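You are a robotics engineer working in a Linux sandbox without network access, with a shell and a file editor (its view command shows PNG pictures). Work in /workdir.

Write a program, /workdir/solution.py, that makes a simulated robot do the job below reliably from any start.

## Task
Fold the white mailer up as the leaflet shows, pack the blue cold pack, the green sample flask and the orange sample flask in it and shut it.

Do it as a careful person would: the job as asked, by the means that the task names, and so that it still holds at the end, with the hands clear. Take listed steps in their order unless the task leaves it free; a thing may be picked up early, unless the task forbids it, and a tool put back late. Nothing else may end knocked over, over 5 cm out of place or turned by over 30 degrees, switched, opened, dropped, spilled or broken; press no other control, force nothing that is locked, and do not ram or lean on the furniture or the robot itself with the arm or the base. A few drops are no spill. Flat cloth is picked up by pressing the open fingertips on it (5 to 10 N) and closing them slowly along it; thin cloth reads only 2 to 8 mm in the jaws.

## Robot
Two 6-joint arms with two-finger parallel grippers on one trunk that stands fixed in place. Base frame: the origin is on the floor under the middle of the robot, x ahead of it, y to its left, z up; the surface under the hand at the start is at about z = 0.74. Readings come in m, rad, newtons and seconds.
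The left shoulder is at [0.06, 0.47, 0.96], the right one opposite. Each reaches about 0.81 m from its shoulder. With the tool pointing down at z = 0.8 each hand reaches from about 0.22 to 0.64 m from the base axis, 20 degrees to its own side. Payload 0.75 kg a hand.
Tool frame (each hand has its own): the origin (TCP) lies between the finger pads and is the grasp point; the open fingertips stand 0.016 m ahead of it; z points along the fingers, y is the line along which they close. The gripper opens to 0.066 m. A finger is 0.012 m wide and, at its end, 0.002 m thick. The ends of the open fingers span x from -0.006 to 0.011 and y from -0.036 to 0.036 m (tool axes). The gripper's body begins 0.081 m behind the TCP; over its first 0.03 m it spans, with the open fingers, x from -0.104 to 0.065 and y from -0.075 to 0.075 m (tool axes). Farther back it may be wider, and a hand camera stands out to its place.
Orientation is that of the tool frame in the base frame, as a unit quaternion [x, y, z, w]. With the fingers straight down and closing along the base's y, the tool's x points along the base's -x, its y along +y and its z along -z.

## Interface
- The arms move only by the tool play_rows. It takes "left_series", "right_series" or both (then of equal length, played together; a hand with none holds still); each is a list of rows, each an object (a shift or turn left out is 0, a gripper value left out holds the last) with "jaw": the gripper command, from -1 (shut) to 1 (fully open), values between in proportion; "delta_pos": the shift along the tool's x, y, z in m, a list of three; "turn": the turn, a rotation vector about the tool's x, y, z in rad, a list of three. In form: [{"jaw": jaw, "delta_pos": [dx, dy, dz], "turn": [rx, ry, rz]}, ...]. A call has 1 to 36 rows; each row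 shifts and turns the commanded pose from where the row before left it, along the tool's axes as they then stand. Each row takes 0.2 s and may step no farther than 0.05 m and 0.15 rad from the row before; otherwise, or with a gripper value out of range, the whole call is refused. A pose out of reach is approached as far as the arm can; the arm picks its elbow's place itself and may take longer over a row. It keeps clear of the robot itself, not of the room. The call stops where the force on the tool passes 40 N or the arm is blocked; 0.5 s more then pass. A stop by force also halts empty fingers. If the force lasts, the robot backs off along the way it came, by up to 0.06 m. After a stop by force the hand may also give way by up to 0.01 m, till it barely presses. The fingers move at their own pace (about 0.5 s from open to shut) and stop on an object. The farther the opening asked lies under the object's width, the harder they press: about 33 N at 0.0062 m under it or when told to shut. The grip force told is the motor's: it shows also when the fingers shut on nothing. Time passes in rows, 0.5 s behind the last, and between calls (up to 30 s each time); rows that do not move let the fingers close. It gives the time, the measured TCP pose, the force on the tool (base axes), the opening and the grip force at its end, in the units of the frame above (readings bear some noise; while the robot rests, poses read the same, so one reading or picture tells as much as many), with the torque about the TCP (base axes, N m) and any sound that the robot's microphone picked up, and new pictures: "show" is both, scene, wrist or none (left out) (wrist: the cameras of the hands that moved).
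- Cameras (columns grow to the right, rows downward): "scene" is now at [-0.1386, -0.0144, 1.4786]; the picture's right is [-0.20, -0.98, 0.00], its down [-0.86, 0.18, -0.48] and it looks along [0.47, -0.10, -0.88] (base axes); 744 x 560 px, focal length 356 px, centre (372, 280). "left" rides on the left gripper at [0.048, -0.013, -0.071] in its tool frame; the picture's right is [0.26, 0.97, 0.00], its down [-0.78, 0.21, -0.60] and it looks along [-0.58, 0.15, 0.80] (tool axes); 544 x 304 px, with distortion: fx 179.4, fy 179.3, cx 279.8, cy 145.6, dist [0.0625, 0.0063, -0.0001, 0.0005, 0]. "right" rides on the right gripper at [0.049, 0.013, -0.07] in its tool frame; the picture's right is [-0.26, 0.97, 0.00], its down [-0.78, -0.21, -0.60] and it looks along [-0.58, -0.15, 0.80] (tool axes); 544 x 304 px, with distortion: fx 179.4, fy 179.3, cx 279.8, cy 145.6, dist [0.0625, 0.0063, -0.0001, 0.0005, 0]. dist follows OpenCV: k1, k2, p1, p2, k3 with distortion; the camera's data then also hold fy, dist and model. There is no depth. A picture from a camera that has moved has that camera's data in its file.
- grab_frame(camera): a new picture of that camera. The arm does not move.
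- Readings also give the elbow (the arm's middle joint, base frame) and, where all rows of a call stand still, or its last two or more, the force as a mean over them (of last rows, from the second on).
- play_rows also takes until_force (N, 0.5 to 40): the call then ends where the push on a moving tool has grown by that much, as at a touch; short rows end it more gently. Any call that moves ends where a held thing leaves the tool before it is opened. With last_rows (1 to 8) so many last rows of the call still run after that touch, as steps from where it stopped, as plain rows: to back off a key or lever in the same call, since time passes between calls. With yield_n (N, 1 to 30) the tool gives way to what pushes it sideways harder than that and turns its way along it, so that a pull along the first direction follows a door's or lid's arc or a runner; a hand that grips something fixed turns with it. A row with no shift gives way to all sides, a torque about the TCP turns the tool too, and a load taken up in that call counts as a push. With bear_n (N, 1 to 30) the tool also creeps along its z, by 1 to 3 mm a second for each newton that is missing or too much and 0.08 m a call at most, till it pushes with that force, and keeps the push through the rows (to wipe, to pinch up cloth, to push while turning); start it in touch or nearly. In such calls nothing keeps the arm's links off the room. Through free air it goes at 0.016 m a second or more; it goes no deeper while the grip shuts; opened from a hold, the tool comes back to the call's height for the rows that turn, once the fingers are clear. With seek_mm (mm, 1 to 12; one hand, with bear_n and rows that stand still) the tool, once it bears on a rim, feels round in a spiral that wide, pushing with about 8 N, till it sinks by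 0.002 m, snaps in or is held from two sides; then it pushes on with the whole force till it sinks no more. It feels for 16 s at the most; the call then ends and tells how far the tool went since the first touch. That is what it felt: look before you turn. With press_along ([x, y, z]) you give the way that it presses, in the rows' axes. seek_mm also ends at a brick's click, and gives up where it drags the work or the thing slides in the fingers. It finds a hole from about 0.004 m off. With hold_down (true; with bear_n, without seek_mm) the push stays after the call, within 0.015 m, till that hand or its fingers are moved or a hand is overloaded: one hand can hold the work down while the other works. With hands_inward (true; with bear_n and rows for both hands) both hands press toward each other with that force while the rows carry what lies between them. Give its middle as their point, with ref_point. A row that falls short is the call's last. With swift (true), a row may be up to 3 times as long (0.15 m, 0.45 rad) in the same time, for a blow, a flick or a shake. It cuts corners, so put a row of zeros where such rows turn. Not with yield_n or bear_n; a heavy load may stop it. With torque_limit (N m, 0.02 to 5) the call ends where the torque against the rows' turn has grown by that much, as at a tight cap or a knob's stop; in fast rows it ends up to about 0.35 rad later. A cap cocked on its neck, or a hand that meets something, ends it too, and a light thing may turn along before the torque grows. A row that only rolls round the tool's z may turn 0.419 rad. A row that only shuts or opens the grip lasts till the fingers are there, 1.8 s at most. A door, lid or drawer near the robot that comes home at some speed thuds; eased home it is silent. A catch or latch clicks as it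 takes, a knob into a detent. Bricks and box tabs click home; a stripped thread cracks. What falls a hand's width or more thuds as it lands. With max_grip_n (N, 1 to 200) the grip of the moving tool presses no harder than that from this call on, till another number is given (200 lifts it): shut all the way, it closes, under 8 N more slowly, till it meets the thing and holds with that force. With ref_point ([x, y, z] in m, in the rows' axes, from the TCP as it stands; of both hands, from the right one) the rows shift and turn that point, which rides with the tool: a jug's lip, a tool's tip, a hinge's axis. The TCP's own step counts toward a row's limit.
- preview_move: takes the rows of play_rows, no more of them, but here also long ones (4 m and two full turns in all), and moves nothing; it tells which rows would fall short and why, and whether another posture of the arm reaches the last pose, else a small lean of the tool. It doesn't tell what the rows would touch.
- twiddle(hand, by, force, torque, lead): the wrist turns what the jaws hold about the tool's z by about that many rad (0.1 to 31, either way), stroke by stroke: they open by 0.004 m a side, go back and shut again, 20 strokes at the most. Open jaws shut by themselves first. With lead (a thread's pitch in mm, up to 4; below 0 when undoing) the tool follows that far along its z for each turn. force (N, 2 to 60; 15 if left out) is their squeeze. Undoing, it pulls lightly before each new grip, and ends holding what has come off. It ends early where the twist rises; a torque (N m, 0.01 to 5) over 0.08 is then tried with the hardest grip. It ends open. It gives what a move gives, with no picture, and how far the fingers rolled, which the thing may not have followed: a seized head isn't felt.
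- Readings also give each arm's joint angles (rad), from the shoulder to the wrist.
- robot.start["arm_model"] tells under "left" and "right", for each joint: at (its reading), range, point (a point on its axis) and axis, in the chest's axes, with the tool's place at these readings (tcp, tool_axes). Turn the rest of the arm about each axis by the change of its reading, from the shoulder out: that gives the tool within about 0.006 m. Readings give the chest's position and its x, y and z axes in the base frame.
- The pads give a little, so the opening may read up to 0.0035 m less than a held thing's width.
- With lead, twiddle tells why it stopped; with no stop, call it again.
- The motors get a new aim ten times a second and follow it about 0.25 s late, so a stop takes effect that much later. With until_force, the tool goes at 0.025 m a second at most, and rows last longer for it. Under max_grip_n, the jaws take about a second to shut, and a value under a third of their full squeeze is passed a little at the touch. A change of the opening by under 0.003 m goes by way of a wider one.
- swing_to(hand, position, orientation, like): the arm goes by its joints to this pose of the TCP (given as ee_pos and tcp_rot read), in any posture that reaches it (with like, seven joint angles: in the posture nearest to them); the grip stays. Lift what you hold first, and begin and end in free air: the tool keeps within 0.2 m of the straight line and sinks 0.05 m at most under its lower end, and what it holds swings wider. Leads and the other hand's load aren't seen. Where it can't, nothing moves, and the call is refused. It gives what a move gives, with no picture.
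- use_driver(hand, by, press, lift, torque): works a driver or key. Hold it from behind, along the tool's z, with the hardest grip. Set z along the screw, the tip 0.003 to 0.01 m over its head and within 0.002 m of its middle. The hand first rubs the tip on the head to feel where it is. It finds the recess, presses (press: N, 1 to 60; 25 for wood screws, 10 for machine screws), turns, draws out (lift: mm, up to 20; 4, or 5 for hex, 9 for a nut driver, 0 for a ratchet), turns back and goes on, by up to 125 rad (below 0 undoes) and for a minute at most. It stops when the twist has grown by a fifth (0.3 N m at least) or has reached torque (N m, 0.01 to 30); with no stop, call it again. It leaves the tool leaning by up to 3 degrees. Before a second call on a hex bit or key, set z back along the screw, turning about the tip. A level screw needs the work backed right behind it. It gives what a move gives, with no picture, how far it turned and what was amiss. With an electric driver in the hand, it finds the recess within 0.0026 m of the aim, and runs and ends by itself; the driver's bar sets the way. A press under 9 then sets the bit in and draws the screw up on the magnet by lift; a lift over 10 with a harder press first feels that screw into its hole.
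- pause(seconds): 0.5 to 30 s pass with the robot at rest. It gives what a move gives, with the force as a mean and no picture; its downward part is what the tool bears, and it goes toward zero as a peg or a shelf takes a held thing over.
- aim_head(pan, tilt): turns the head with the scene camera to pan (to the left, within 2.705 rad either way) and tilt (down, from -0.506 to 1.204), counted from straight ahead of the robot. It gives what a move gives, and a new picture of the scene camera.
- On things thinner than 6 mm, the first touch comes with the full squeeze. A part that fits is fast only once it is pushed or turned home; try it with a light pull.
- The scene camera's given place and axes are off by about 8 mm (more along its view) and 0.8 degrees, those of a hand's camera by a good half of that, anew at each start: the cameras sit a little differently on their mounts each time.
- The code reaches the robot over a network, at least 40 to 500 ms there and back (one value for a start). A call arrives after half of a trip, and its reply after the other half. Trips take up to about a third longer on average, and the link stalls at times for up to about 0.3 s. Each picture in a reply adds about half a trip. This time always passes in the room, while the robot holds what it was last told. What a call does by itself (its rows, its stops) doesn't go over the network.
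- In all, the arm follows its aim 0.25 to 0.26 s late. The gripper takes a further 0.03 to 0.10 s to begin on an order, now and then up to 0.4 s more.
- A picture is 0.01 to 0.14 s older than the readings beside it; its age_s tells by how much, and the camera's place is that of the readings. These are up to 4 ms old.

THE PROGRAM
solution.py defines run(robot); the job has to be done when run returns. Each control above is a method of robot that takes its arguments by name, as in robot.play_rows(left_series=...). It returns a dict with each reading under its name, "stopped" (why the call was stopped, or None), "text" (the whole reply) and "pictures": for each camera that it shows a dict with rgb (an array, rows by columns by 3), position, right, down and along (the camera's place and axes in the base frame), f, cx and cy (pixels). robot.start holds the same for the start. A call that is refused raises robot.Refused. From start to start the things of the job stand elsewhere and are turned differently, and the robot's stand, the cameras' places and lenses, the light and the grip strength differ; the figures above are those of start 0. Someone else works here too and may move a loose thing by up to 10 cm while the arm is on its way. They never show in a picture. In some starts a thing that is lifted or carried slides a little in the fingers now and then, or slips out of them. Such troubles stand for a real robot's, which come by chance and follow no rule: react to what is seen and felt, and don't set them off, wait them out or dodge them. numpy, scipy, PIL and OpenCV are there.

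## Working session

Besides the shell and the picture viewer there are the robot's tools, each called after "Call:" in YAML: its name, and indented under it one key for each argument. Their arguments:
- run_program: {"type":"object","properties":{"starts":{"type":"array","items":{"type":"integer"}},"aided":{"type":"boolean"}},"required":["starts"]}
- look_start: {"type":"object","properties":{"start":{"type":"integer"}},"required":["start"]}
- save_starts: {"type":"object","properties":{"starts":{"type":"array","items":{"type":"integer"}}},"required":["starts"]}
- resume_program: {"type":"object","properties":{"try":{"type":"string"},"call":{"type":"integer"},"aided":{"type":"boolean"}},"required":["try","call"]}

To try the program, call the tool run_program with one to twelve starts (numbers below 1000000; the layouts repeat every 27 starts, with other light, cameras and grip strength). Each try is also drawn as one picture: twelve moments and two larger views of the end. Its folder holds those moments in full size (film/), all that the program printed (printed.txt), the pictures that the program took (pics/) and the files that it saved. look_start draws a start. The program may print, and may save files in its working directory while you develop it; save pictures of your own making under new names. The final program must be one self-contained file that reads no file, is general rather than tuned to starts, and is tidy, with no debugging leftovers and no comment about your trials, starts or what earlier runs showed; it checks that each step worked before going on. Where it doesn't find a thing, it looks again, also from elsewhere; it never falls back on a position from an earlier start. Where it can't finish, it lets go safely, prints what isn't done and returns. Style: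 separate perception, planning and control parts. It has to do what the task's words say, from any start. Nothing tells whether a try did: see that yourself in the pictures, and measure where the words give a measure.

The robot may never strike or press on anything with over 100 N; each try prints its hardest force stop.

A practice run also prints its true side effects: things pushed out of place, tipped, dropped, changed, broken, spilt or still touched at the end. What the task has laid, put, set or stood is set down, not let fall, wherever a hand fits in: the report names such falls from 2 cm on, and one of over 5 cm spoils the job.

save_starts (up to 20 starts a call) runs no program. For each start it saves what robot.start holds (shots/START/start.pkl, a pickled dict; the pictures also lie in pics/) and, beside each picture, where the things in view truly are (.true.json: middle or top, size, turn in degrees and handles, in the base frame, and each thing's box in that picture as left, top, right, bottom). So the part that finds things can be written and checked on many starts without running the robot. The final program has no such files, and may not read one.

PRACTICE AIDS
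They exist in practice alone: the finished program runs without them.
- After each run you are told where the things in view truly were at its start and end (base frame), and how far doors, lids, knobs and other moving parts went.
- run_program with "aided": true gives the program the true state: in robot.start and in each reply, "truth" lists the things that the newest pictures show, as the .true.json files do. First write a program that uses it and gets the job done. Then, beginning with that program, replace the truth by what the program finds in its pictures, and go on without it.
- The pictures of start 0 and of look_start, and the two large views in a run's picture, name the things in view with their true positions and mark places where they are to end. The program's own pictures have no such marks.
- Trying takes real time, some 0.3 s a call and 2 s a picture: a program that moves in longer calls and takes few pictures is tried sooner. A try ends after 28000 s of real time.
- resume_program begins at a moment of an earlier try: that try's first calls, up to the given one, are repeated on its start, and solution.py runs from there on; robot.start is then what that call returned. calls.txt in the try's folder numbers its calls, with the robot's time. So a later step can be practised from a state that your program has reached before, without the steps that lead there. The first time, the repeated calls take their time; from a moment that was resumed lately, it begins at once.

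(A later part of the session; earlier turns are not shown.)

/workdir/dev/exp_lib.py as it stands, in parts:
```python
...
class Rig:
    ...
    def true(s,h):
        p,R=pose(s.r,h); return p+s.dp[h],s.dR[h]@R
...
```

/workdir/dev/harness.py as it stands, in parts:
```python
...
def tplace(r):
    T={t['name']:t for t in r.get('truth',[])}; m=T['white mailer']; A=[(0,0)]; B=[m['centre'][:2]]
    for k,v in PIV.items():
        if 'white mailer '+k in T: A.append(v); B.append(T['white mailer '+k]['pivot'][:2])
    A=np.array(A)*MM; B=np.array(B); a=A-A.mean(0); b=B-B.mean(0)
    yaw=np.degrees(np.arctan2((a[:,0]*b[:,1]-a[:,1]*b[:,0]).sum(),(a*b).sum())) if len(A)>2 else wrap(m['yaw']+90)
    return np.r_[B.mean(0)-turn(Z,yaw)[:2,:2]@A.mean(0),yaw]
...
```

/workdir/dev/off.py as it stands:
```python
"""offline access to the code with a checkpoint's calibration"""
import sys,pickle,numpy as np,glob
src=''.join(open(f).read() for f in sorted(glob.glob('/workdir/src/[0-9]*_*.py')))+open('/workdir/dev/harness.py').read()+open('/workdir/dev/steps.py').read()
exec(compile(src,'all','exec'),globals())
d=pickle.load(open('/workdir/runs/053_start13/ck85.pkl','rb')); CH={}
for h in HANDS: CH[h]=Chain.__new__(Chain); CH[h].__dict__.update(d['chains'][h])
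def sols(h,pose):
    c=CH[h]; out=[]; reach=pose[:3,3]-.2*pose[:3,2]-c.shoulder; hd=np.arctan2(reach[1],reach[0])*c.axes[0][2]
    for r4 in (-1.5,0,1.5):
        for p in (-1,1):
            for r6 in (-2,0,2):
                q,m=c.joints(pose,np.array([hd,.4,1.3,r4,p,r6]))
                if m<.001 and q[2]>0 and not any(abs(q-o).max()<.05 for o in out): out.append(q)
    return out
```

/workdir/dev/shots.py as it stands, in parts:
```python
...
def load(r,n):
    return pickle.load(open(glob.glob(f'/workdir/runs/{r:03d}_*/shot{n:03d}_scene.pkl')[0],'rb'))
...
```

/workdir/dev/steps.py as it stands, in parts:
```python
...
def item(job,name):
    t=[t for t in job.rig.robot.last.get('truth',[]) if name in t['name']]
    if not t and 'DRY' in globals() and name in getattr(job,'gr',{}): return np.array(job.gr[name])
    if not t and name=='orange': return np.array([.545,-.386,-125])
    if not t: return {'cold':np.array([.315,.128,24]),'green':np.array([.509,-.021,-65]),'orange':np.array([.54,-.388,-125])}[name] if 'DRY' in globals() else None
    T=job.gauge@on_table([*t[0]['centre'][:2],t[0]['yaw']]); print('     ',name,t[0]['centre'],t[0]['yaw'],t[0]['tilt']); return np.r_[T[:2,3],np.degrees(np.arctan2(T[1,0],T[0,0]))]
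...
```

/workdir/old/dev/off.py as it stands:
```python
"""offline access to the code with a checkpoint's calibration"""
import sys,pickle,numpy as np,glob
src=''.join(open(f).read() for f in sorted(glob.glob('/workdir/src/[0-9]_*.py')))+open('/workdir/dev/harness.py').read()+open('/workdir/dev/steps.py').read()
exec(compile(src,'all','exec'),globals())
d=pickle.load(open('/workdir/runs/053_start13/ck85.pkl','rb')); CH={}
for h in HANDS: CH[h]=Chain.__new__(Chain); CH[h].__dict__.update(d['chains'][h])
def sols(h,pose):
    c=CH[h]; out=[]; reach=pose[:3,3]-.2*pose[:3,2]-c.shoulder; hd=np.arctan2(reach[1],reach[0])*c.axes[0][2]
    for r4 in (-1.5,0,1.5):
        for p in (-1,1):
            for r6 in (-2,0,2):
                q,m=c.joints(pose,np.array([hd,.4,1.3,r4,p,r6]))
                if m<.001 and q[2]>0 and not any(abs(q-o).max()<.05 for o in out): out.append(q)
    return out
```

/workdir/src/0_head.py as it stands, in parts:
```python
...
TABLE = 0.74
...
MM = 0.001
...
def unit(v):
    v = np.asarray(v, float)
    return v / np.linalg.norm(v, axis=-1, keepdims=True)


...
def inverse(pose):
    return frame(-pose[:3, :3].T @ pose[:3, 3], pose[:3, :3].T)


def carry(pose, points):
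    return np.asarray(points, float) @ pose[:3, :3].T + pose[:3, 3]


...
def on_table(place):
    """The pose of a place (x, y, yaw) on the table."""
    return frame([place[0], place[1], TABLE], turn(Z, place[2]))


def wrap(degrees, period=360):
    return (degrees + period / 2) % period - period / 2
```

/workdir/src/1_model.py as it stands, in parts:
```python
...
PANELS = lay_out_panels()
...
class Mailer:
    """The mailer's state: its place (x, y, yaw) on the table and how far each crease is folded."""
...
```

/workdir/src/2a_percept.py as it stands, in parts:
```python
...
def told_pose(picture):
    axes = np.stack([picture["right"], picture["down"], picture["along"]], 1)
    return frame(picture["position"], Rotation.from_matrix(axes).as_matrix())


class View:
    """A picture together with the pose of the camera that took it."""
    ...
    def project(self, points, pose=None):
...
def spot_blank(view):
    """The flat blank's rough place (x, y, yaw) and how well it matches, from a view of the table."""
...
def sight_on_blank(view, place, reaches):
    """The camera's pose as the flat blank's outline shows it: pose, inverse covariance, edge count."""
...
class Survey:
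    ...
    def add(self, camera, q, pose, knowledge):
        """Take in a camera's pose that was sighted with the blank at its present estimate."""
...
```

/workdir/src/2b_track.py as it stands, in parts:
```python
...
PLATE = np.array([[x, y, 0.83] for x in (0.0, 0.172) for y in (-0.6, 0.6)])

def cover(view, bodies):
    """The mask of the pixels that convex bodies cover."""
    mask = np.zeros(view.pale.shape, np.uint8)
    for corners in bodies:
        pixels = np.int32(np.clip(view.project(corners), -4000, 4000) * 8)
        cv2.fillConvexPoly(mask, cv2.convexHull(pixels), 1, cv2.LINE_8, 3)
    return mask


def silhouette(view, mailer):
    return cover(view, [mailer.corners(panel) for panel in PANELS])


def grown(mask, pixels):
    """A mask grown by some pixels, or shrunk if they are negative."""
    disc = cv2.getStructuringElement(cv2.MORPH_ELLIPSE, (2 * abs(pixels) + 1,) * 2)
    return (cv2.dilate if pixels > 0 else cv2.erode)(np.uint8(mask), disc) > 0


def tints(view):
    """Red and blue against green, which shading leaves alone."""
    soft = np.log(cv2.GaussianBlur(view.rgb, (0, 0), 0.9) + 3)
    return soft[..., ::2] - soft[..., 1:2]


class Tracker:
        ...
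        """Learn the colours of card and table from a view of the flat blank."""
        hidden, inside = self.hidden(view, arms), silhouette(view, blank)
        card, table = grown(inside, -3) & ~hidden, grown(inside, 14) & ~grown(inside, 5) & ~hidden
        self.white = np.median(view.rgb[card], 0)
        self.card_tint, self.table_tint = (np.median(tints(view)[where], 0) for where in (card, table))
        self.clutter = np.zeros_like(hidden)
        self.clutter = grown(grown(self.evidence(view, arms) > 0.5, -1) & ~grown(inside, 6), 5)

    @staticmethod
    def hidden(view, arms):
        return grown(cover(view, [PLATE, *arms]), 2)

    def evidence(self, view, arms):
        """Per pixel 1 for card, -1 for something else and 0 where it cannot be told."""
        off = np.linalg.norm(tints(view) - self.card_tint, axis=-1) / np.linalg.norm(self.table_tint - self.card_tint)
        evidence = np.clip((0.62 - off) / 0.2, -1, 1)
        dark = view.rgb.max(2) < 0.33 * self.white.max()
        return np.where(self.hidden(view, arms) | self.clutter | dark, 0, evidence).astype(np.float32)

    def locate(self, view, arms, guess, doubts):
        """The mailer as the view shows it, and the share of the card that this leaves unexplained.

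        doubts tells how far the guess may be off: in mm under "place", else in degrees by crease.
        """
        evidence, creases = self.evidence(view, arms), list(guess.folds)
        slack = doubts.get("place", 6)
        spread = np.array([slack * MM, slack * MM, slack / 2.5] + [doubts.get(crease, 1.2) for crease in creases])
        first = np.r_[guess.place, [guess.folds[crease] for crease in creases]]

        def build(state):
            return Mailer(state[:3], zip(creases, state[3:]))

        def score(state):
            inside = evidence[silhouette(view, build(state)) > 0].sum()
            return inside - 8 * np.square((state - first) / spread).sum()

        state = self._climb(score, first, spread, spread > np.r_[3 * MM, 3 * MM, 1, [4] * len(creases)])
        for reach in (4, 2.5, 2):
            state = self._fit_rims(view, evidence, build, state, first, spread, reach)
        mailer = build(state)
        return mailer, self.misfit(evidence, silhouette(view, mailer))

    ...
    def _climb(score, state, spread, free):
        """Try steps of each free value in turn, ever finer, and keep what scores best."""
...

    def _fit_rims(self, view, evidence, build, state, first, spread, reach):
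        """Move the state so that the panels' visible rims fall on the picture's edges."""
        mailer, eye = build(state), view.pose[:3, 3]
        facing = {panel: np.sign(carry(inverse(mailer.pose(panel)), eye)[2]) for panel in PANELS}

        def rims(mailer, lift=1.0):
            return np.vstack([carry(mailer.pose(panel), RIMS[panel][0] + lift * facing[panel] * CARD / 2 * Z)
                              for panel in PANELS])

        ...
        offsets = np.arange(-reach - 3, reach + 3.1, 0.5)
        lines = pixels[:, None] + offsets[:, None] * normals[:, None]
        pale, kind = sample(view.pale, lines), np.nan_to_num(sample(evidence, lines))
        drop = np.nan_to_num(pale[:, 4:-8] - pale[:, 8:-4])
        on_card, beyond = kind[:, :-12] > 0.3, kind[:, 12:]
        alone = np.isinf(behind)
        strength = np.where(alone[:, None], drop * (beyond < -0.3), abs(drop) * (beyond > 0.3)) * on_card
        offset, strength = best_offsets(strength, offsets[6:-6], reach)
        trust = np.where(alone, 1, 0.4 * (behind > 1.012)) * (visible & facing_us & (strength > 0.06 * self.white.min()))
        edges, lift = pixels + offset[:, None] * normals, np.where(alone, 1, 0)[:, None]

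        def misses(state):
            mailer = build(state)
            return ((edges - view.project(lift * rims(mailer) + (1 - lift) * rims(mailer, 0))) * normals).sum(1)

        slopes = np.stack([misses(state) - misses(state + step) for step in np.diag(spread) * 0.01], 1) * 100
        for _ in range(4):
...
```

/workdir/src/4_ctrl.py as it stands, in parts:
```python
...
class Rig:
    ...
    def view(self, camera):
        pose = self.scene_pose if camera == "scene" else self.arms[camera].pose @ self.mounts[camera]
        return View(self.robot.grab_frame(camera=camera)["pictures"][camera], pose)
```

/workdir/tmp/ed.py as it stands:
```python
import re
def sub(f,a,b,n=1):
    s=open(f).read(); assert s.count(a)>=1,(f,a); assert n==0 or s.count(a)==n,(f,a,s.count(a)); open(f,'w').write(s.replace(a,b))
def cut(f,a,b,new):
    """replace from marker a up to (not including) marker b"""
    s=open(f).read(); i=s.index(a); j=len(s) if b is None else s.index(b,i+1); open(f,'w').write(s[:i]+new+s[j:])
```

View /workdir/tmp/m1.png

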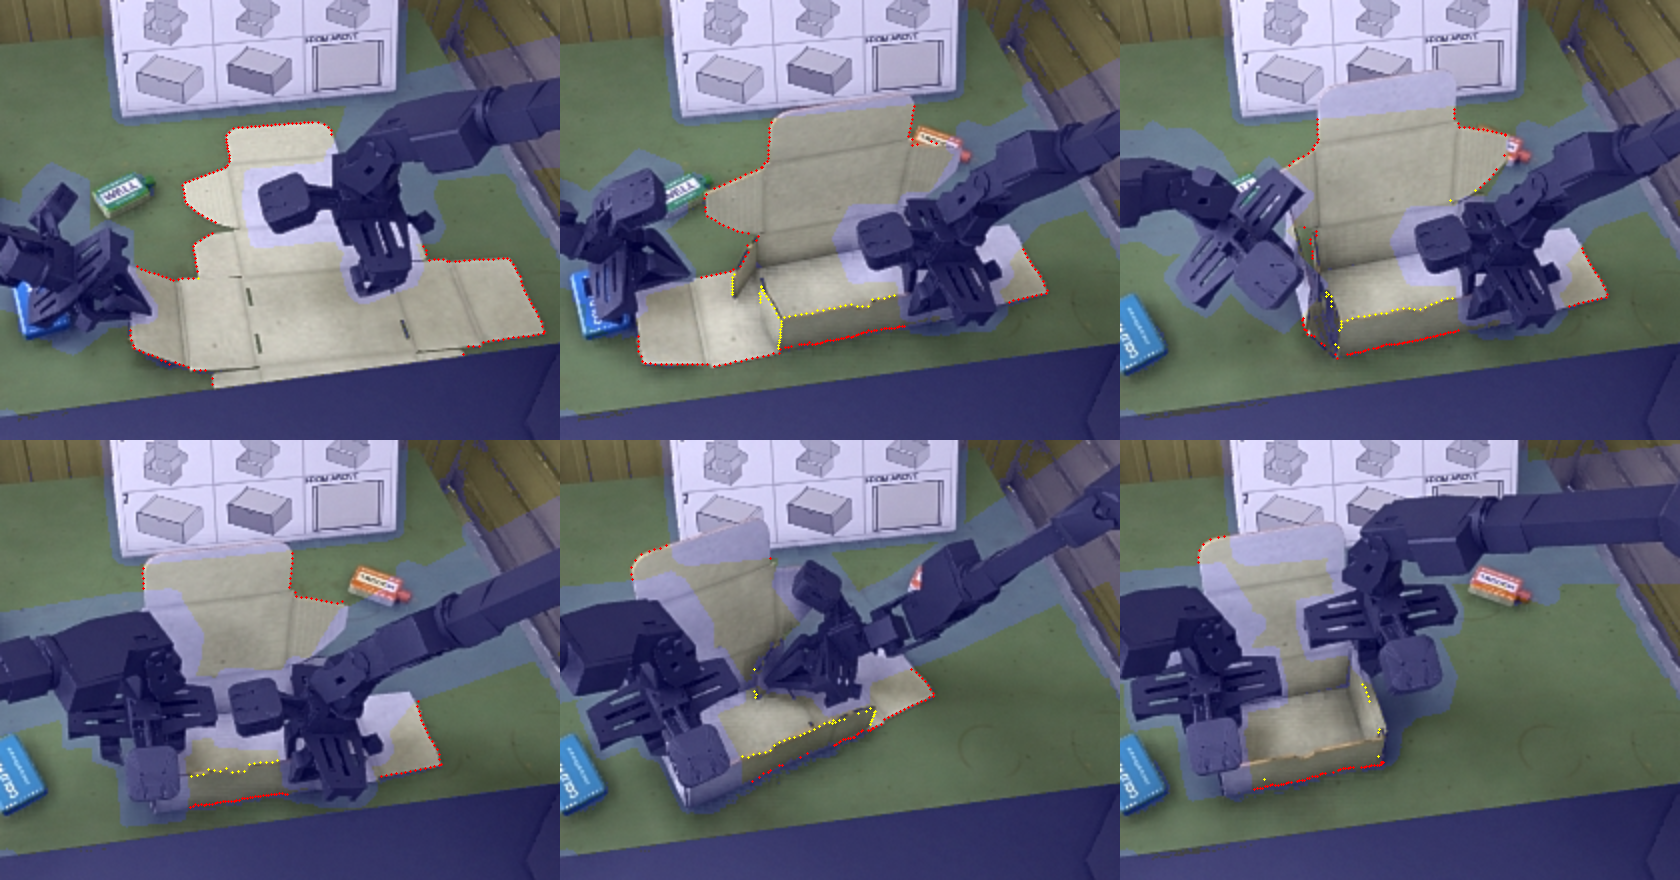

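```bash
cd /workdir; cat > tmp/t.py <<'E'
exec(open('/workdir/dev/off.py').read())
ims=[]
for a,name in (('090_start13/shot327_left','cold'),('090_start13/shot339_right','cold'),('090_start13/shot357_left','green'),('090_start13/shot368_right','green'),('091_start13/shot392_right','orange'),('091_start13/shot410_right','orange')):
    rec=pickle.load(open(f'/workdir/runs/{a}.pkl','rb')); v=View(rec['pic'],rec['pose']); t=[t for t in rec['truth'] if name in t['name']][0]
    if a[-4:]=='left' or name=='orange': print(t)
    T=rec['gauge']@on_table([*t['centre'][:2],t['yaw']]); g=np.arange(-.0605,.0605,.0008); P=carry(T,np.stack(np.meshgrid(g,g,[t['centre'][2]-TABLE+.0085],indexing='ij'),-1)[:,:,0]); px=v.project(P).astype(np.float32)
    top=cv2.remap(rec['pic']['rgb'],px[...,0],px[...,1],cv2.INTER_LINEAR); ims.append(np.hstack([cv2.resize(rec['pic']['rgb'],(272,152)),top]))
    c=top[76-30:76+30,76-24:76+24].reshape(-1,3).astype(float); s=c.max(1)-c.min(1); print(name,np.median(c[s>np.percentile(s,70)],0),top[5,5])
cv2.imwrite('/workdir/tmp/m1.png',np.vstack([np.hstack(ims[i:i+3]) for i in (0,3)])[...,::-1])
E
python3 tmp/t.py
```

```text
{'name': 'blue cold pack', 'centre': [0.315, 0.128, 0.748], 'size': [0.09, 0.055, 0.017], 'yaw': 24.0, 'tilt': 0, 'foot_top_z': [0.74, 0.757]}
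cold [ 56.5 124.  173. ] [114 125  94]
cold [ 64. 117. 159.] [54 58 50]
{'name': 'green sample flask', 'centre': [0.509, -0.021, 0.749], 'size': [0.082, 0.045, 0.018], 'yaw': -63.0, 'tilt': 0, 'foot_top_z': [0.74, 0.758]}
green [ 66. 120.  56.] [0 0 0]
green [ 79. 137.  77.] [70 71 64]
{'name': 'orange sample flask', 'centre': [0.54, -0.388, 0.749], 'size': [0.082, 0.045, 0.018], 'yaw': -125.0, 'tilt': 0, 'foot_top_z': [0.74, 0.758]}
orange [165.  86.  35.] [ 96 108  86]
{'name': 'orange sample flask', 'centre': [0.338, -0.259, 0.769], 'size': [0.082, 0.045, 0.018], 'yaw': -1.0, 'tilt': 0, 'foot_top_z': [0.76, 0.778]}
orange [171. 101.  59.] [87 88 72]
```

View /workdir/tmp/m1.png

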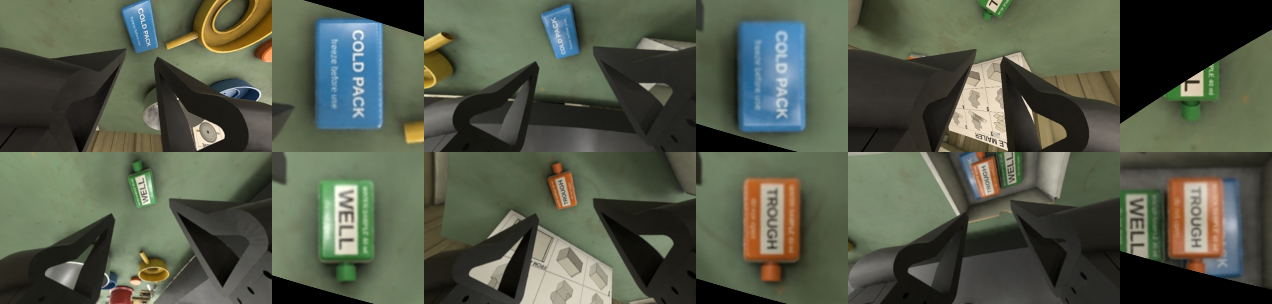

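```bash
cd /workdir; grep -ho "[a-z]* hand out of reach[^|]*\|stopped in row[^|]*\|[^ ]* falls* short[^|]*" runs/*/log.txt | sed 's/[0-9.]\+/N/g' | cut -c1-220 | sort | uniq -c | sort -rn | head -12
python3 - <<'E'
exec(open('/workdir/tmp/ed.py').read())
f='/workdir/src/2b_track.py'
cut(f,'def cover(','def grown(','''def cover(view, bodies):
    """The mask of the pixels that convex bodies cover."""
    mask = np.zeros(view.pale.shape, np.uint8)
    pixels = np.int32(np.clip(view.project(np.vstack(bodies)), -4000, 4000) * 8)
    for corners in np.split(pixels, np.cumsum([len(body) for body in bodies])[:-1]):
        cv2.fillConvexPoly(mask, cv2.convexHull(corners), 1, cv2.LINE_8, 3)
    return mask


def silhouette(view, mailer):
    return cover(view, [mailer.corners(panel) for panel in PANELS])


def total(image, mask):
    return cv2.mean(image, mask)[0] * cv2.countNonZero(mask)


''')
cut(f,'def tints(','    def locate(','''def climb(score, state, spread, free=slice(None)):
    """Try steps of each free value in turn, ever finer, and keep what scores best."""
    best = score(state)
    for steps in ((0.5, 1, 1.5, 2, 2.5), (0.25, 0.5, 1), (0.12, 0.25, 0.5), (0.06, 0.12)):
        for axis in np.diag(spread)[free]:
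            trials = [state + sign * step * axis for step in steps for sign in (1, -1)]
            scores = [score(trial) for trial in trials]
            if max(scores) > best:
                best, state = max(scores), trials[np.argmax(scores)]
    return state


class Palette:
    """How one camera shows card and table, learnt from a view of the flat blank."""

    def __init__(self, view, blank):
        inside = silhouette(view, blank)
        card = grown(inside, -3) & (view.pale > 0.6 * np.percentile(view.pale[inside > 0], 90))
        self.white = np.median(view.rgb[card], 0)
        tints = self.tints(view)
        around = grown(inside, 16) & ~grown(inside, 6) & (np.linalg.norm(tints, axis=-1) > 0.1) & ~self.dark(view)
        self.table = np.median(tints[around], 0)

    def tints(self, view):
        """Red and blue against green, counted from the card's; shading leaves them alone."""
        soft = np.log(cv2.GaussianBlur(view.rgb, (0, 0), 0.9) / np.float32(self.white) + 0.02)
        return soft[..., ::2] - soft[..., 1:2]

    def dark(self, view):
        return (view.rgb / np.float32(self.white)).max(2) < 0.33

    def card(self, view):
        """Per pixel 1 for card, -1 for the room and 0 for what is dark or gaudy."""
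        off = np.linalg.norm(self.tints(view), axis=-1) / np.linalg.norm(self.table)
        return np.where(self.dark(view) | grown(off > 1.9, 2), 0, np.clip((0.62 - off) / 0.2, -1, 1))

    def colour(self, view, tint):
        """Per pixel 1 for a thing of this tint, -1 for other colours and 0 for what is grey."""
        tints, strength = self.tints(view), np.linalg.norm(tint)
        along, size = tints @ np.float32(unit(tint)), np.linalg.norm(tints, axis=-1)
        like = (along > 0.9 * size) * np.clip((along / strength - 0.48) / 0.2, 0, 1)
        grey = (size < 0.55 * np.linalg.norm(self.table)) | ((view.rgb / self.white).max(2) < 0.2)
        return np.where(grey, 0, 2 * like - 1).astype(np.float32)


def spot_item(view, palette, item, base=0.0):
    """The place of an item that lies at a height above the table, or None if it is not in plain view."""
    evidence = palette.colour(view, item.tint)
    count, _, boxes, middles = cv2.connectedComponentsWithStats(np.uint8(grown(grown(evidence > 0, 3), -3)))
    xs, ys = np.arange(0.15, 0.72, 4 * MM), np.arange(-0.6, 0.28, 4 * MM)
    grid = np.stack(np.meshgrid(xs, ys, [TABLE + base + item.height]), -1).reshape(-1, 3)
    pixels, found = view.project(grid), [(0.0, None)]

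    def mask(place):
        return cover(view, item.bodies(place, base))

    for blob in range(1, count):
        gaps = np.linalg.norm(pixels - middles[blob], axis=1)
        middle = grid[np.argmin(gaps), :2]
        if gaps.min() > 8 or not 0.3 < boxes[blob, cv2.CC_STAT_AREA] / max(mask([*middle, 0]).sum(), 1) < 1.8:
            continue
        yaws = sorted(range(-180, 180, 15), key=lambda yaw: -total(evidence, mask([*middle, yaw])))
        places = [climb(lambda place: total(evidence, mask(place)), np.r_[middle, yaws[0] + flip], [0.008, 0.008, 8])
                  for flip in (0, 180)]
        place = max(places, key=lambda place: total(evidence, mask(place)))
        inside = mask(place)
        spill = np.maximum(evidence[grown(inside, 7) & ~grown(inside, 2)], 0).sum()
        corners = view.project(np.vstack(item.bodies(place, base)))
        if (corners > -4).all() and (corners < np.add(inside.shape[::-1], 4)).all():
            found.append(((total(evidence, inside) - 2 * spill) / inside.sum() / item.coloured, place))
    match, place = max(found, key=lambda entry: entry[0])
    spot_item.match = [round(float(m), 2) for m, _ in found[1:]]
    return place if match > 0.6 else None


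class Tracker:
    """Follows the mailer's place and folds in the scene camera's pictures."""

    def __init__(self, view, palette, blank):
        """Note from a view of the flat blank what else in the room looks like card."""
        self.palette = palette
        self.clutter = grown(grown(palette.card(view) > 0.5, -1) & ~grown(silhouette(view, blank), 6), 5)

    def evidence(self, view, arms):
        hidden = grown(cover(view, [PLATE, *arms]), 2)
        return np.where(hidden | self.clutter, 0, self.palette.card(view)).astype(np.float32)

''')
cut(f,'    @staticmethod\n    def _climb','    def _fit_rims','')
sub(f,'self._climb(','climb(')
sub(f,'''            inside = evidence[silhouette(view, build(state)) > 0].sum()
            return inside - 8''','''            return total(evidence, silhouette(view, build(state))) - 8''')
sub(f,'self.white.min()','self.palette.white.min()')
sub(f,'''    def __init__(self, view, palette, blank):
        """Note from a view of the flat blank what else in the room looks like card."""
        self.palette = palette
        self.clutter = grown(grown(palette.card(view) > 0.5, -1) & ~grown(silhouette(view, blank), 6), 5)
''','''    def __init__(self, view, arms, palette, blank):
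        """Note from a view of the flat blank what else in the room looks like card."""
        self.palette, self.clutter = palette, False
        self.clutter = grown(grown(self.evidence(view, arms) > 0.5, -1) & ~grown(silhouette(view, blank), 6), 5)
''')
open('/workdir/src/1_model.py','a').write('''

class Item:
    """A flat thing to pack: its sizes in mm, its tint and how much of it shows that tint.

    A place (x, y, yaw) of it gives its middle and the way of its length, toward the cap.
    """

    def __init__(self, name, length, width, height, cap, tint, coloured):
        self.name, self.tint, self.coloured = name, np.array(tint), coloured
        self.length, self.width, self.height, self.cap = length * MM, width * MM, height * MM, cap * MM

    def bodies(self, place, base=0.0):
        end = self.length / 2
        blocks = [(-end, end - self.cap, self.width / 2), (end - self.cap, end, self.cap / 2)]
        return [carry(on_table(place), [[x, y, base + z] for x in (start, stop) for y in (-side, side)
                                        for z in (2 * MM, self.height - MM)]) for start, stop, side in blocks if side]


COLD_PACK = Item("the blue cold pack", 90, 55, 17, 0, (-0.70, 0.40), 0.8)
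GREEN_FLASK = Item("the green sample flask", 82, 45, 18, 16, (-0.58, -0.55), 0.45)
ORANGE_FLASK = Item("the orange sample flask", 82, 45, 18, 16, (0.60, -0.70), 0.45)
ITEMS = (COLD_PACK, GREEN_FLASK, ORANGE_FLASK)
''')
E
cat > tmp/t.py <<'E'
exec(open('/workdir/dev/off.py').read()); import json
for s in range(27):
    st=pickle.load(open(f'/workdir/shots/{s}/start.pkl','rb')); p=st['pictures']['scene']; v=View(p,told_pose(p))
    T=json.load(open(glob.glob(f'/workdir/shots/{s}/**/*scene*.true.json',recursive=True)[0])); T=[x for x in T.values() if isinstance(x,list)][0]; T={t['name']:t for t in T}
    pl,m=spot_blank(v); pal=Palette(v,Mailer(pl)); o=f'{s} {m:.2f} {pal.white} {pal.table*100}'; t0=time.time()
    for it in ITEMS:
        q=spot_item(v,pal,it); t=T.get(it.name[4:]); o+=f' | {spot_item.match} '+('hid' if t is None else 'NONE' if q is None else f"{(q[:2]-t['centre'][:2])*1e3} {wrap(q[2]-t['yaw'],360 if it.cap else 180):.0f}")
    print(o,f'{time.time()-t0:.1f}')
E
python3 tmp/t.py
```

```text
      4 stopped in row N (left hand): the held thing left the tool; the commanded pose is now the measured one
      3 right hand out of reach, approached as far as the arm can: row N (row N: the arm can't take that pose from this posture; short by N m and N rad)
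      3 left hand out of reach, approached as far as the arm can: row N (row N: the arm is stretched; short by N m and N rad)
      2 left hand out of reach, approached as far as the arm can: row N (row N: the arm can't take that pose from this posture; short by N m and N rad)
      1 stopped in row N (right hand): the held thing left the tool; the commanded pose is now the measured one pl [ N -N  -N] tip [ N -N   N] goal [ N -N   N] B=-N lid=N Rw=N F [-N -N  N] wN
      1 stopped in row N (right hand): the held thing left the tool; the commanded pose is now the measured one
      1 stopped in row N (right hand): the force on the tool passed its limit at N N (the readings are from after the stop); the commanded pose is now the measured one place [ N -N  -N] tip [N -N N] goal [N -N N] [N, N, -N, -N, 
      1 stopped in row N (right hand): the force on the tool passed its limit at N N (the readings are from after the stop); the commanded pose is now the measured one place [ N -N  -N] tip [N  -N  N] goal [N  -N  N] [N, N, N, -
      1 stopped in row N (right hand): the force on the tool passed its limit at N N (the readings are from after the stop); the commanded pose is now the measured one place [ N -N  -N ] tip [N -N N ] goal [N -N N ] [N, N, -N, -
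      1 stopped in row N (right hand): the force on the tool passed its limit at N N (the readings are from after the stop); the commanded pose is now the measured one pl [ N -N   -N] tip [ N -N   N] goal [ N -N   N] B=N lid=Non
      1 stopped in row N (right hand): the force on the tool passed its limit at N N (the readings are from after the stop); the commanded pose is now the measured one pl [ N -N   -N] tip [ -N N  -N] goal [ -N N  -N] Lo=N Lt=-N 
      1 stopped in row N (right hand): the force on the tool passed its limit at N N (the readings are from after the stop); the commanded pose is now the measured one pl [ N -N   -N] tip [  N N  -N] goal [  N N  -N] Lo=N Lt=-N 
0 0.71 [173. 172. 154.] [-16.7 -18.7] | [0.66] [-11. -11.] 3 | [-0.24] NONE | [] NONE 0.5
1 0.72 [184. 185. 168.] [-16.6 -18.9] | [0.65] [ 12. -16.] -2 | [] NONE | [] NONE 0.5
2 0.77 [182. 180. 164.] [-16.3 -18.8] | [0.63] [6.9 7. ] 7 | [] NONE | [] NONE 0.5
3 0.67 [174. 170. 149.] [-15.7 -19.5] | [0.8] [ 30. -11.] 3 | [0.05] NONE | [] NONE 0.7
4 0.72 [153. 144. 126.] [-15.5 -18.9] | [0.73] [-2.  0.] 7 | [] NONE | [] NONE 0.5
5 0.66 [216. 210. 192.] [-15.6 -17.4] | [0.63] [ -1. -10.] 1 | [] NONE | [] NONE 0.5
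6 0.71 [141. 138. 129.] [-17.2 -19.7] | [0.65] [ -3.  -11.5] 5 | [-0.11] NONE | [] NONE 0.7
7 0.71 [190. 194. 182.] [-16.8 -17.6] | [0.65] [8. 2.] 2 | [] NONE | [] NONE 0.5
8 0.84 [229. 217. 192.] [-15.5 -17.6] | [0.69] [ 6.  -0.5] 4 | [] NONE | [] NONE 0.5
9 0.78 [146. 142. 130.] [-15.9 -17.9] | [0.85] [11.4  3. ] 1 | [] NONE | [] NONE 0.5
10 0.68 [174. 167. 149.] [-16.2 -18.7] | [0.71] [ 8. -6.] 4 | [] NONE | [] NONE 0.6
11 0.64 [154. 154. 142.] [-16.4 -17.2] | [0.71] [-2.5 16. ] 2 | [] NONE | [] NONE 0.6
12 0.69 [168. 159. 139.] [-15.7 -18.7] | [0.68] [-1.  6.] -0 | [] NONE | [] NONE 0.4
13 0.79 [152. 150. 141.] [-16.4 -17.9] | [0.57] NONE | [] NONE | [] NONE 0.4
14 0.78 [153. 161. 157.] [-17.  -17.6] | [0.68] [-4.  4.] 3 | [] NONE | [] NONE 0.4
15 0.69 [132. 128. 117.] [-15.9 -19.1] | [0.84] [25. 11.] 0 | [] NONE | [] NONE 0.3
16 0.69 [191. 192. 185.] [-16.5 -17.7] | [0.61] [17. 10.] -1 | [] NONE | [] NONE 0.3
17 0.67 [161. 161. 150.] [-16. -17.] | [0.74] [6. 1.] 6 | [] NONE | [] NONE 0.4
18 0.77 [144. 139. 127.] [-16.3 -17.7] | [0.75] [11.  5.] 4 | [] NONE | [-1.15] NONE 0.7
19 0.69 [168. 162. 147.] [-16.1 -18.4] | [0.71] [ 17. -18.] 3 | [-0.34] NONE | [] NONE 0.7
20 0.72 [166. 162. 153.] [-16.6 -17.7] | [0.66] [-11.  -2.] 1 | [] NONE | [-1.4] NONE 0.7
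21 0.72 [162. 155. 143.] [-16.4 -18.6] | [0.59] NONE | [] NONE | [] NONE 0.5
22 0.71 [192. 177. 156.] [-16.1 -18.8] | [0.59] NONE | [] NONE | [] NONE 0.5
23 0.77 [170. 169. 159.] [-16.2 -18. ] | [0.69] [12.  14.5] 5 | [] NONE | [] NONE 0.4
24 0.70 [181. 176. 165.] [-15.7 -18.1] | [0.64] [-11.   2.] 1 | [] NONE | [-0.82] NONE 0.6
25 0.69 [188. 178. 154.] [-15.4 -19. ] | [0.57] NONE | [] NONE | [] NONE 0.4
26 0.82 [199. 193. 176.] [-16.4 -18.6] | [0.79] [8.5 1.5] 3 | [] NONE | [] NONE 0.5
```

```bash
cd /workdir; cat > tmp/t2.py <<'E'
exec(open('/workdir/dev/off.py').read()); import json
rows=[]
for k,it in enumerate(ITEMS):
  A=[];Bm=[]
  for s in (0,1,5,8,13,14,15,22,25):
    st=pickle.load(open(f'/workdir/shots/{s}/start.pkl','rb')); p=st['pictures']['scene']; v=View(p,told_pose(p))
    T=json.load(open(glob.glob(f'/workdir/shots/{s}/**/*scene*.true.json',recursive=True)[0])); T=[x for x in T.values() if isinstance(x,list)][0]; T={t['name']:t for t in T}
    pl,m=spot_blank(v); pal=Palette(v,Mailer(pl)); t=T.get(it.name[4:])
    if t is None: A.append(np.zeros((120,120,3))); Bm.append(A[-1]); continue
    c,r=np.int32(v.project(np.array(t['centre']))); ev=pal.colour(v,it.tint)[r-30:r+30,c-30:c+30]; tt=pal.tints(v)[r-30:r+30,c-30:c+30].reshape(-1,2); al=tt@unit(it.tint); print(k,s,(tt[al>np.percentile(al,97)].mean(0)*100).round(),end=' ')
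    A.append(cv2.resize(p['rgb'][r-30:r+30,c-30:c+30],None,fx=2,fy=2,interpolation=0)); Bm.append(cv2.resize(np.dstack([ev*127+127]*3),None,fx=2,fy=2,interpolation=0))
  rows+=[np.hstack(A),np.hstack(Bm)]
cv2.imwrite('tmp/m1.png',np.uint8(np.vstack(rows))[...,::-1])
E
python3 tmp/t2.py
```

```text
0 0 [-74.  41.] 0 1 [-70.  40.] 0 5 [-72.  41.] 0 8 [-69.  42.] 0 13 [-74.  43.] 0 14 [-79.  43.] 0 15 [-70.  42.] 0 22 [-74.  42.] 0 25 [-73.  42.] 1 0 [-51. -46.] 1 1 [-43. -38.] 1 5 [-35. -31.] 1 8 [-45. -42.] 1 13 [-43. -39.] 1 14 [-46. -39.] 1 15 [-29. -27.] 1 22 [-30. -36.] 1 25 [-41. -39.] 2 0 [ 48. -53.] 2 1 [ 52. -62.] 2 5 [ 37. -31.] 2 8 [ 45. -52.] 2 13 [ 43. -39.] 2 14 [ 44. -40.] 2 15 [ 38. -34.] 2 22 [ 21. -19.] 2 25 [ 44. -46.] 
```

View /workdir/tmp/m1.png

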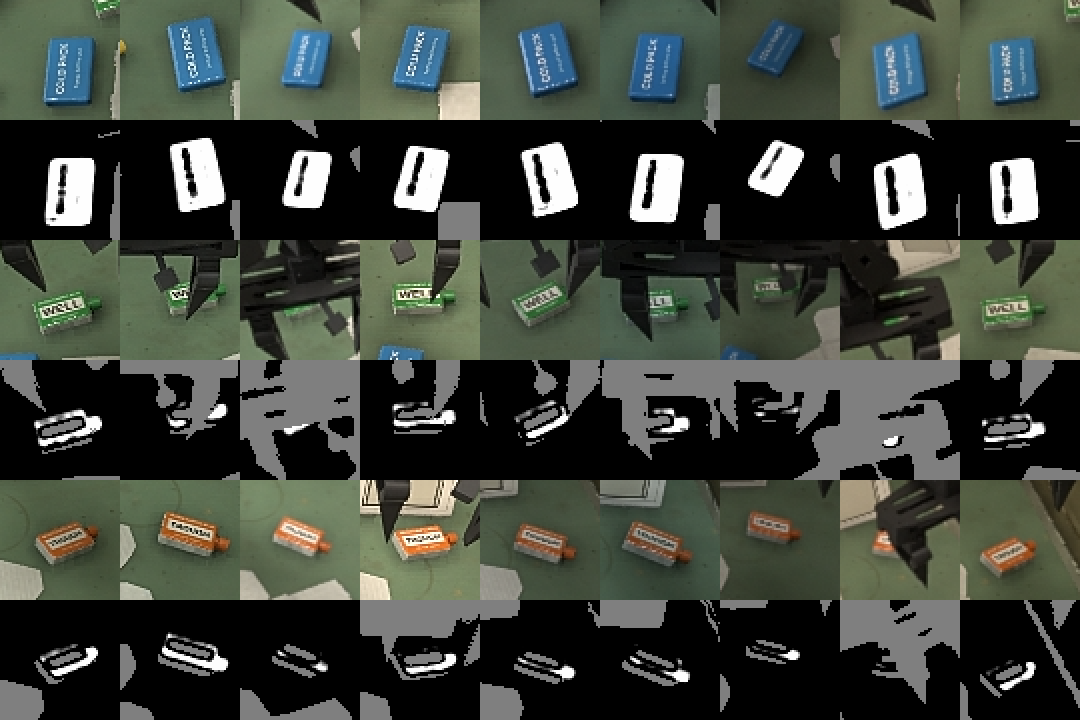

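```bash
cd /workdir; python3 - <<'E'
exec(open('/workdir/tmp/ed.py').read())
f='/workdir/src/2b_track.py'
cut(f,'    def colour(','class Tracker','''    def bare(self, view):
        """The mask of the pixels that show the table."""
        dim = cv2.GaussianBlur(view.rgb[..., 1], (0, 0), 0.7) < 1.3 * self.table_level
        return dim & (np.linalg.norm(self.tints(view) - self.table, axis=-1) < 0.5 * np.linalg.norm(self.table))

    def coloured(self, view, hue):
        tints = self.tints(view)
        along = tints @ np.float32(unit(hue))
        return (along > 0.33) & (along > 0.92 * np.linalg.norm(tints, axis=-1)) & ~self.dark(view)


def spot_item(view, palette, item, base=0.0):
    """The place of an item that lies at a height above the table, or None if it is not in plain view."""
    coloured, bare, dark = palette.coloured(view, item.hue), palette.bare(view), palette.dark(view)
    evidence = np.select([coloured, bare, dark], [1, -1, 0], 0.4).astype(np.float32)
    count, _, boxes, middles = cv2.connectedComponentsWithStats(np.uint8(grown(grown(coloured, 5), -5)))
    xs, ys = np.arange(0.15, 0.72, 4 * MM), np.arange(-0.6, 0.28, 4 * MM)
    grid = np.stack(np.meshgrid(xs, ys, [TABLE + base + item.height]), -1).reshape(-1, 3)
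    pixels, found = view.project(grid), [(0.0, None)]

    def mask(place):
        return cover(view, item.bodies(place, base))

    def score(place):
        return total(evidence, mask(place))

    for blob in range(1, count):
        gaps = np.linalg.norm(pixels - middles[blob], axis=1)
        middle = grid[np.argmin(gaps), :2]
        if gaps.min() > 8 or not 0.1 < boxes[blob, cv2.CC_STAT_AREA] / max(mask([*middle, 0]).sum(), 1) < 1.8:
            continue
        place = max((climb(score, np.r_[middle, yaw], [0.01, 0.01, 10]) for yaw in range(0, 360, 60)), key=score)
        place = climb(score, place, [0.003, 0.003, 4])
        inside = mask(place) > 0
        spill = coloured[grown(inside, 8) & ~grown(inside, 3)].sum() / inside.sum()
        corners = view.project(np.vstack(item.bodies(place, base)))
        framed = (corners > -4).all() and (corners < np.add(inside.shape[::-1], 4)).all()
        spot_item.match.append([round(float(x),2) for x in (coloured[inside].mean(),bare[inside].mean(),dark[inside].mean(),spill)])
        if framed and coloured[inside].mean() > item.least_colour and (bare | dark)[inside].mean() < 0.3 and spill < 0.1:
            found.append((evidence[inside].mean(), place))
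    return max(found, key=lambda entry: entry[0])[1]


''')
sub(f,'''        self.table = np.median(tints[around], 0)
''','''        self.table, self.table_level = np.median(tints[around], 0), np.percentile(view.rgb[around][:, 1], 70)
''')
f='/workdir/src/1_model.py'
sub(f,'its tint and how much of it shows that tint','its hue and the least share of it that shows that hue')
sub(f,'cap, tint, coloured):','cap, hue, least_colour):')
sub(f,'self.name, self.tint, self.coloured = name, np.array(tint), coloured','self.name, self.hue, self.least_colour = name, hue, least_colour')
sub(f,'(-0.70, 0.40), 0.8','(-0.86, 0.50), 0.6'); sub(f,'(-0.58, -0.55), 0.45','(-0.74, -0.67), 0.1'); sub(f,'(0.60, -0.70), 0.45','(0.68, -0.73), 0.1')
E
cat > tmp/t.py <<'E'
exec(open('/workdir/dev/off.py').read()); import json
for s in range(27):
    st=pickle.load(open(f'/workdir/shots/{s}/start.pkl','rb')); p=st['pictures']['scene']; v=View(p,told_pose(p))
    T=json.load(open(glob.glob(f'/workdir/shots/{s}/**/*scene*.true.json',recursive=True)[0])); T=[x for x in T.values() if isinstance(x,list)][0]; T={t['name']:t for t in T}
    pl,m=spot_blank(v); pl0=tplace({'truth':list(T.values())}); v=View(p,sight_on_blank(v,pl,(6,4,3,2,2))[0]); v=View(p,on_table(pl0)@inverse(on_table(pl))@v.pose); pal=Palette(v,Mailer(pl0)); o=f'{s}'; t0=time.time()
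    for it in ITEMS:
        spot_item.match=[]; q=spot_item(v,pal,it); t=T.get(it.name[4:]); o+=f" |{' '.join(str(int(x*100)) for m in spot_item.match[:2] for x in m)} "+('hid' if t is None else 'NONE' if q is None else f"{((q[:2]-t['centre'][:2])*1e3).round().astype(int)} {wrap(q[2]-t['yaw'],360 if it.cap else 180):.0f}")
    print(o,f'{time.time()-t0:.1f}')
rec=pickle.load(open('/workdir/runs/053_start13/shot052_left.pkl','rb')); pal=Palette(View(rec['pic'],rec['pose']),Mailer([.3006,-.24,-1.8])); print(pal.__dict__)
for a,it in (('090_start13/shot327_left',COLD_PACK),('090_start13/shot339_right',COLD_PACK),('090_start13/shot357_left',GREEN_FLASK),('090_start13/shot364_left',GREEN_FLASK),('090_start13/shot368_right',GREEN_FLASK),('091_start13/shot392_right',ORANGE_FLASK)):
    rec=pickle.load(open(f'/workdir/runs/{a}.pkl','rb')); v=View(rec['pic'],rec['pose']); t=[t for t in rec['truth'] if it.name[4:]==t['name']]
    spot_item.match=[]; q=spot_item(v,pal,it); print(a,spot_item.match,q is not None and t and ((q[:2]-(rec['gauge']@on_table([*t[0]['centre'][:2],0]))[:2,3])*1e3,wrap(q[2]-t[0]['yaw'],180)))
E
python3 tmp/t.py
```

```text
0 |88 0 2 0 [1 1] -1 |54 20 5 0 [ 1 -1] -1 |47 4 4 0 [ 3 -1] -4 1.9
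1 |91 0 1 0 [0 0] 1 |25 24 45 0 26 25 43 0 NONE |50 3 4 0 [ 0 -2] 1 2.0
2 |85 0 5 0 [-1  0] -0 |50 22 3 0 [ 1 -1] 1 |37 1 1 0 [ 3 -1] 2 1.6
3 |86 0 5 0 [-1 -1] -0 |55 19 6 0 [0 0] 0 |49 2 2 0 [ 0 -3] -2 1.7
4 |87 0 3 0 [1 0] 0 |50 22 7 0 [5 1] -10 |46 2 2 0 [ 1 -1] -2 2.5
5 |89 0 1 0 [1 0] -1 |10 7 87 0 NONE |33 1 0 0 [1 0] -3 2.3
6 |85 1 2 0 [-1  0] -0 |56 20 4 0 [0 0] -2 |51 2 2 0 [ 3 -2] -1 1.5
7 |90 0 2 0 [ 2 -1] -0 |32 38 16 0 NONE |37 2 0 0 [ 1 -3] -2 1.5
8 |89 1 1 0 [-1  0] -2 |44 28 13 0 NONE |40 3 1 0 [ 1 -2] -1 1.9
9 |88 0 1 0 [1 0] -3 |48 28 3 0 [ 4 -2] -10 |41 1 1 0 [0 0] -1 1.7
10 |91 0 1 0 [-1 -1] 0 |49 28 1 0 [ 3 -1] -4 |36 2 1 0 [1 0] -1 1.6
11 |88 1 3 0 [ 2 -1] -2 |33 22 36 0 NONE |45 1 1 0 15 1 4 0 [1 1] -1 1.8
12 |89 0 3 0 [ 1 -1] 2 | NONE |43 2 0 0 [ 2 -2] -3 1.2
13 |86 0 2 0 [-1 -1] -1 |43 22 5 0 [ 3 -1] 2 |42 2 2 0 [ 1 -1] -1 1.4
14 |87 1 3 0 [-1 -1] 0 |27 23 42 0 NONE |38 2 2 0 [3 0] -0 2.6
15 |88 0 2 0 [1 1] -1 |26 37 23 0 NONE |38 1 1 0 [1 1] 3 1.3
16 |77 0 11 0 [-1  1] -0 | NONE |41 2 0 0 [ 1 -1] 0 1.0
17 |90 1 2 0 [-2 -1] -3 | NONE |50 1 1 0 [ 2 -2] 1 1.2
18 |89 0 2 0 [0 0] -1 |42 26 19 0 NONE |49 2 0 0 [2 0] 1 1.6
19 |86 0 5 0 [-1  0] 1 |53 15 8 0 [ 0 -3] -0 |50 1 3 0 [ 2 -2] -4 1.7
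20 |92 0 0 0 [2 0] 0 |50 19 0 0 [2 0] -1 |42 1 0 0 [ 0 -1] -3 1.7
21 |84 0 4 0 [ 1 -1] -0 |38 23 10 0 NONE |42 1 0 0 [ 2 -1] -2 2.2
22 |84 0 0 0 [ 1 -1] -0 | NONE |11 1 53 0 NONE 1.6
23 |90 0 1 0 [-2  0] -1 |48 24 2 0 [1 1] -2 |33 2 0 0 [ 1 -1] 0 1.4
24 |85 0 5 0 [1 1] -0 |24 21 47 0 28 27 34 0 NONE |47 2 3 0 [ 1 -1] 0 1.7
25 |85 0 4 0 [ 0 -1] 0 |49 23 2 0 [ 1 -1] 2 |43 2 2 0 [1 1] -2 1.4
26 |87 1 5 0 [ 0 -1] -0 |51 35 6 0 NONE |31 2 19 0 [ 4 -2] -1 1.6
{'white': array([180., 167., 149.], dtype=float32), 'table': array([-0.2, -0.2], dtype=float32), 'table_level': np.float32(109.0)}
090_start13/shot327_left [[0.9, 0.0, 0.0, 0.0]] False
090_start13/shot339_right [[0.9, 0.01, 0.0, 0.0]] (array([0.3, 0.5]), np.float64(0.4000000000000057))
090_start13/shot357_left [[0.69, 0.04, 0.02, 0.0]] False
090_start13/shot364_left [[0.62, 0.04, 0.04, 0.0]] False
090_start13/shot368_right [[0.58, 0.03, 0.01, 0.0]] (array([-0.9, -1.3]), np.float64(0.30000000000001137))
091_start13/shot392_right [[0.63, 0.01, 0.02, 0.0]] (array([-0.9, -0.5]), np.float64(0.0))
```

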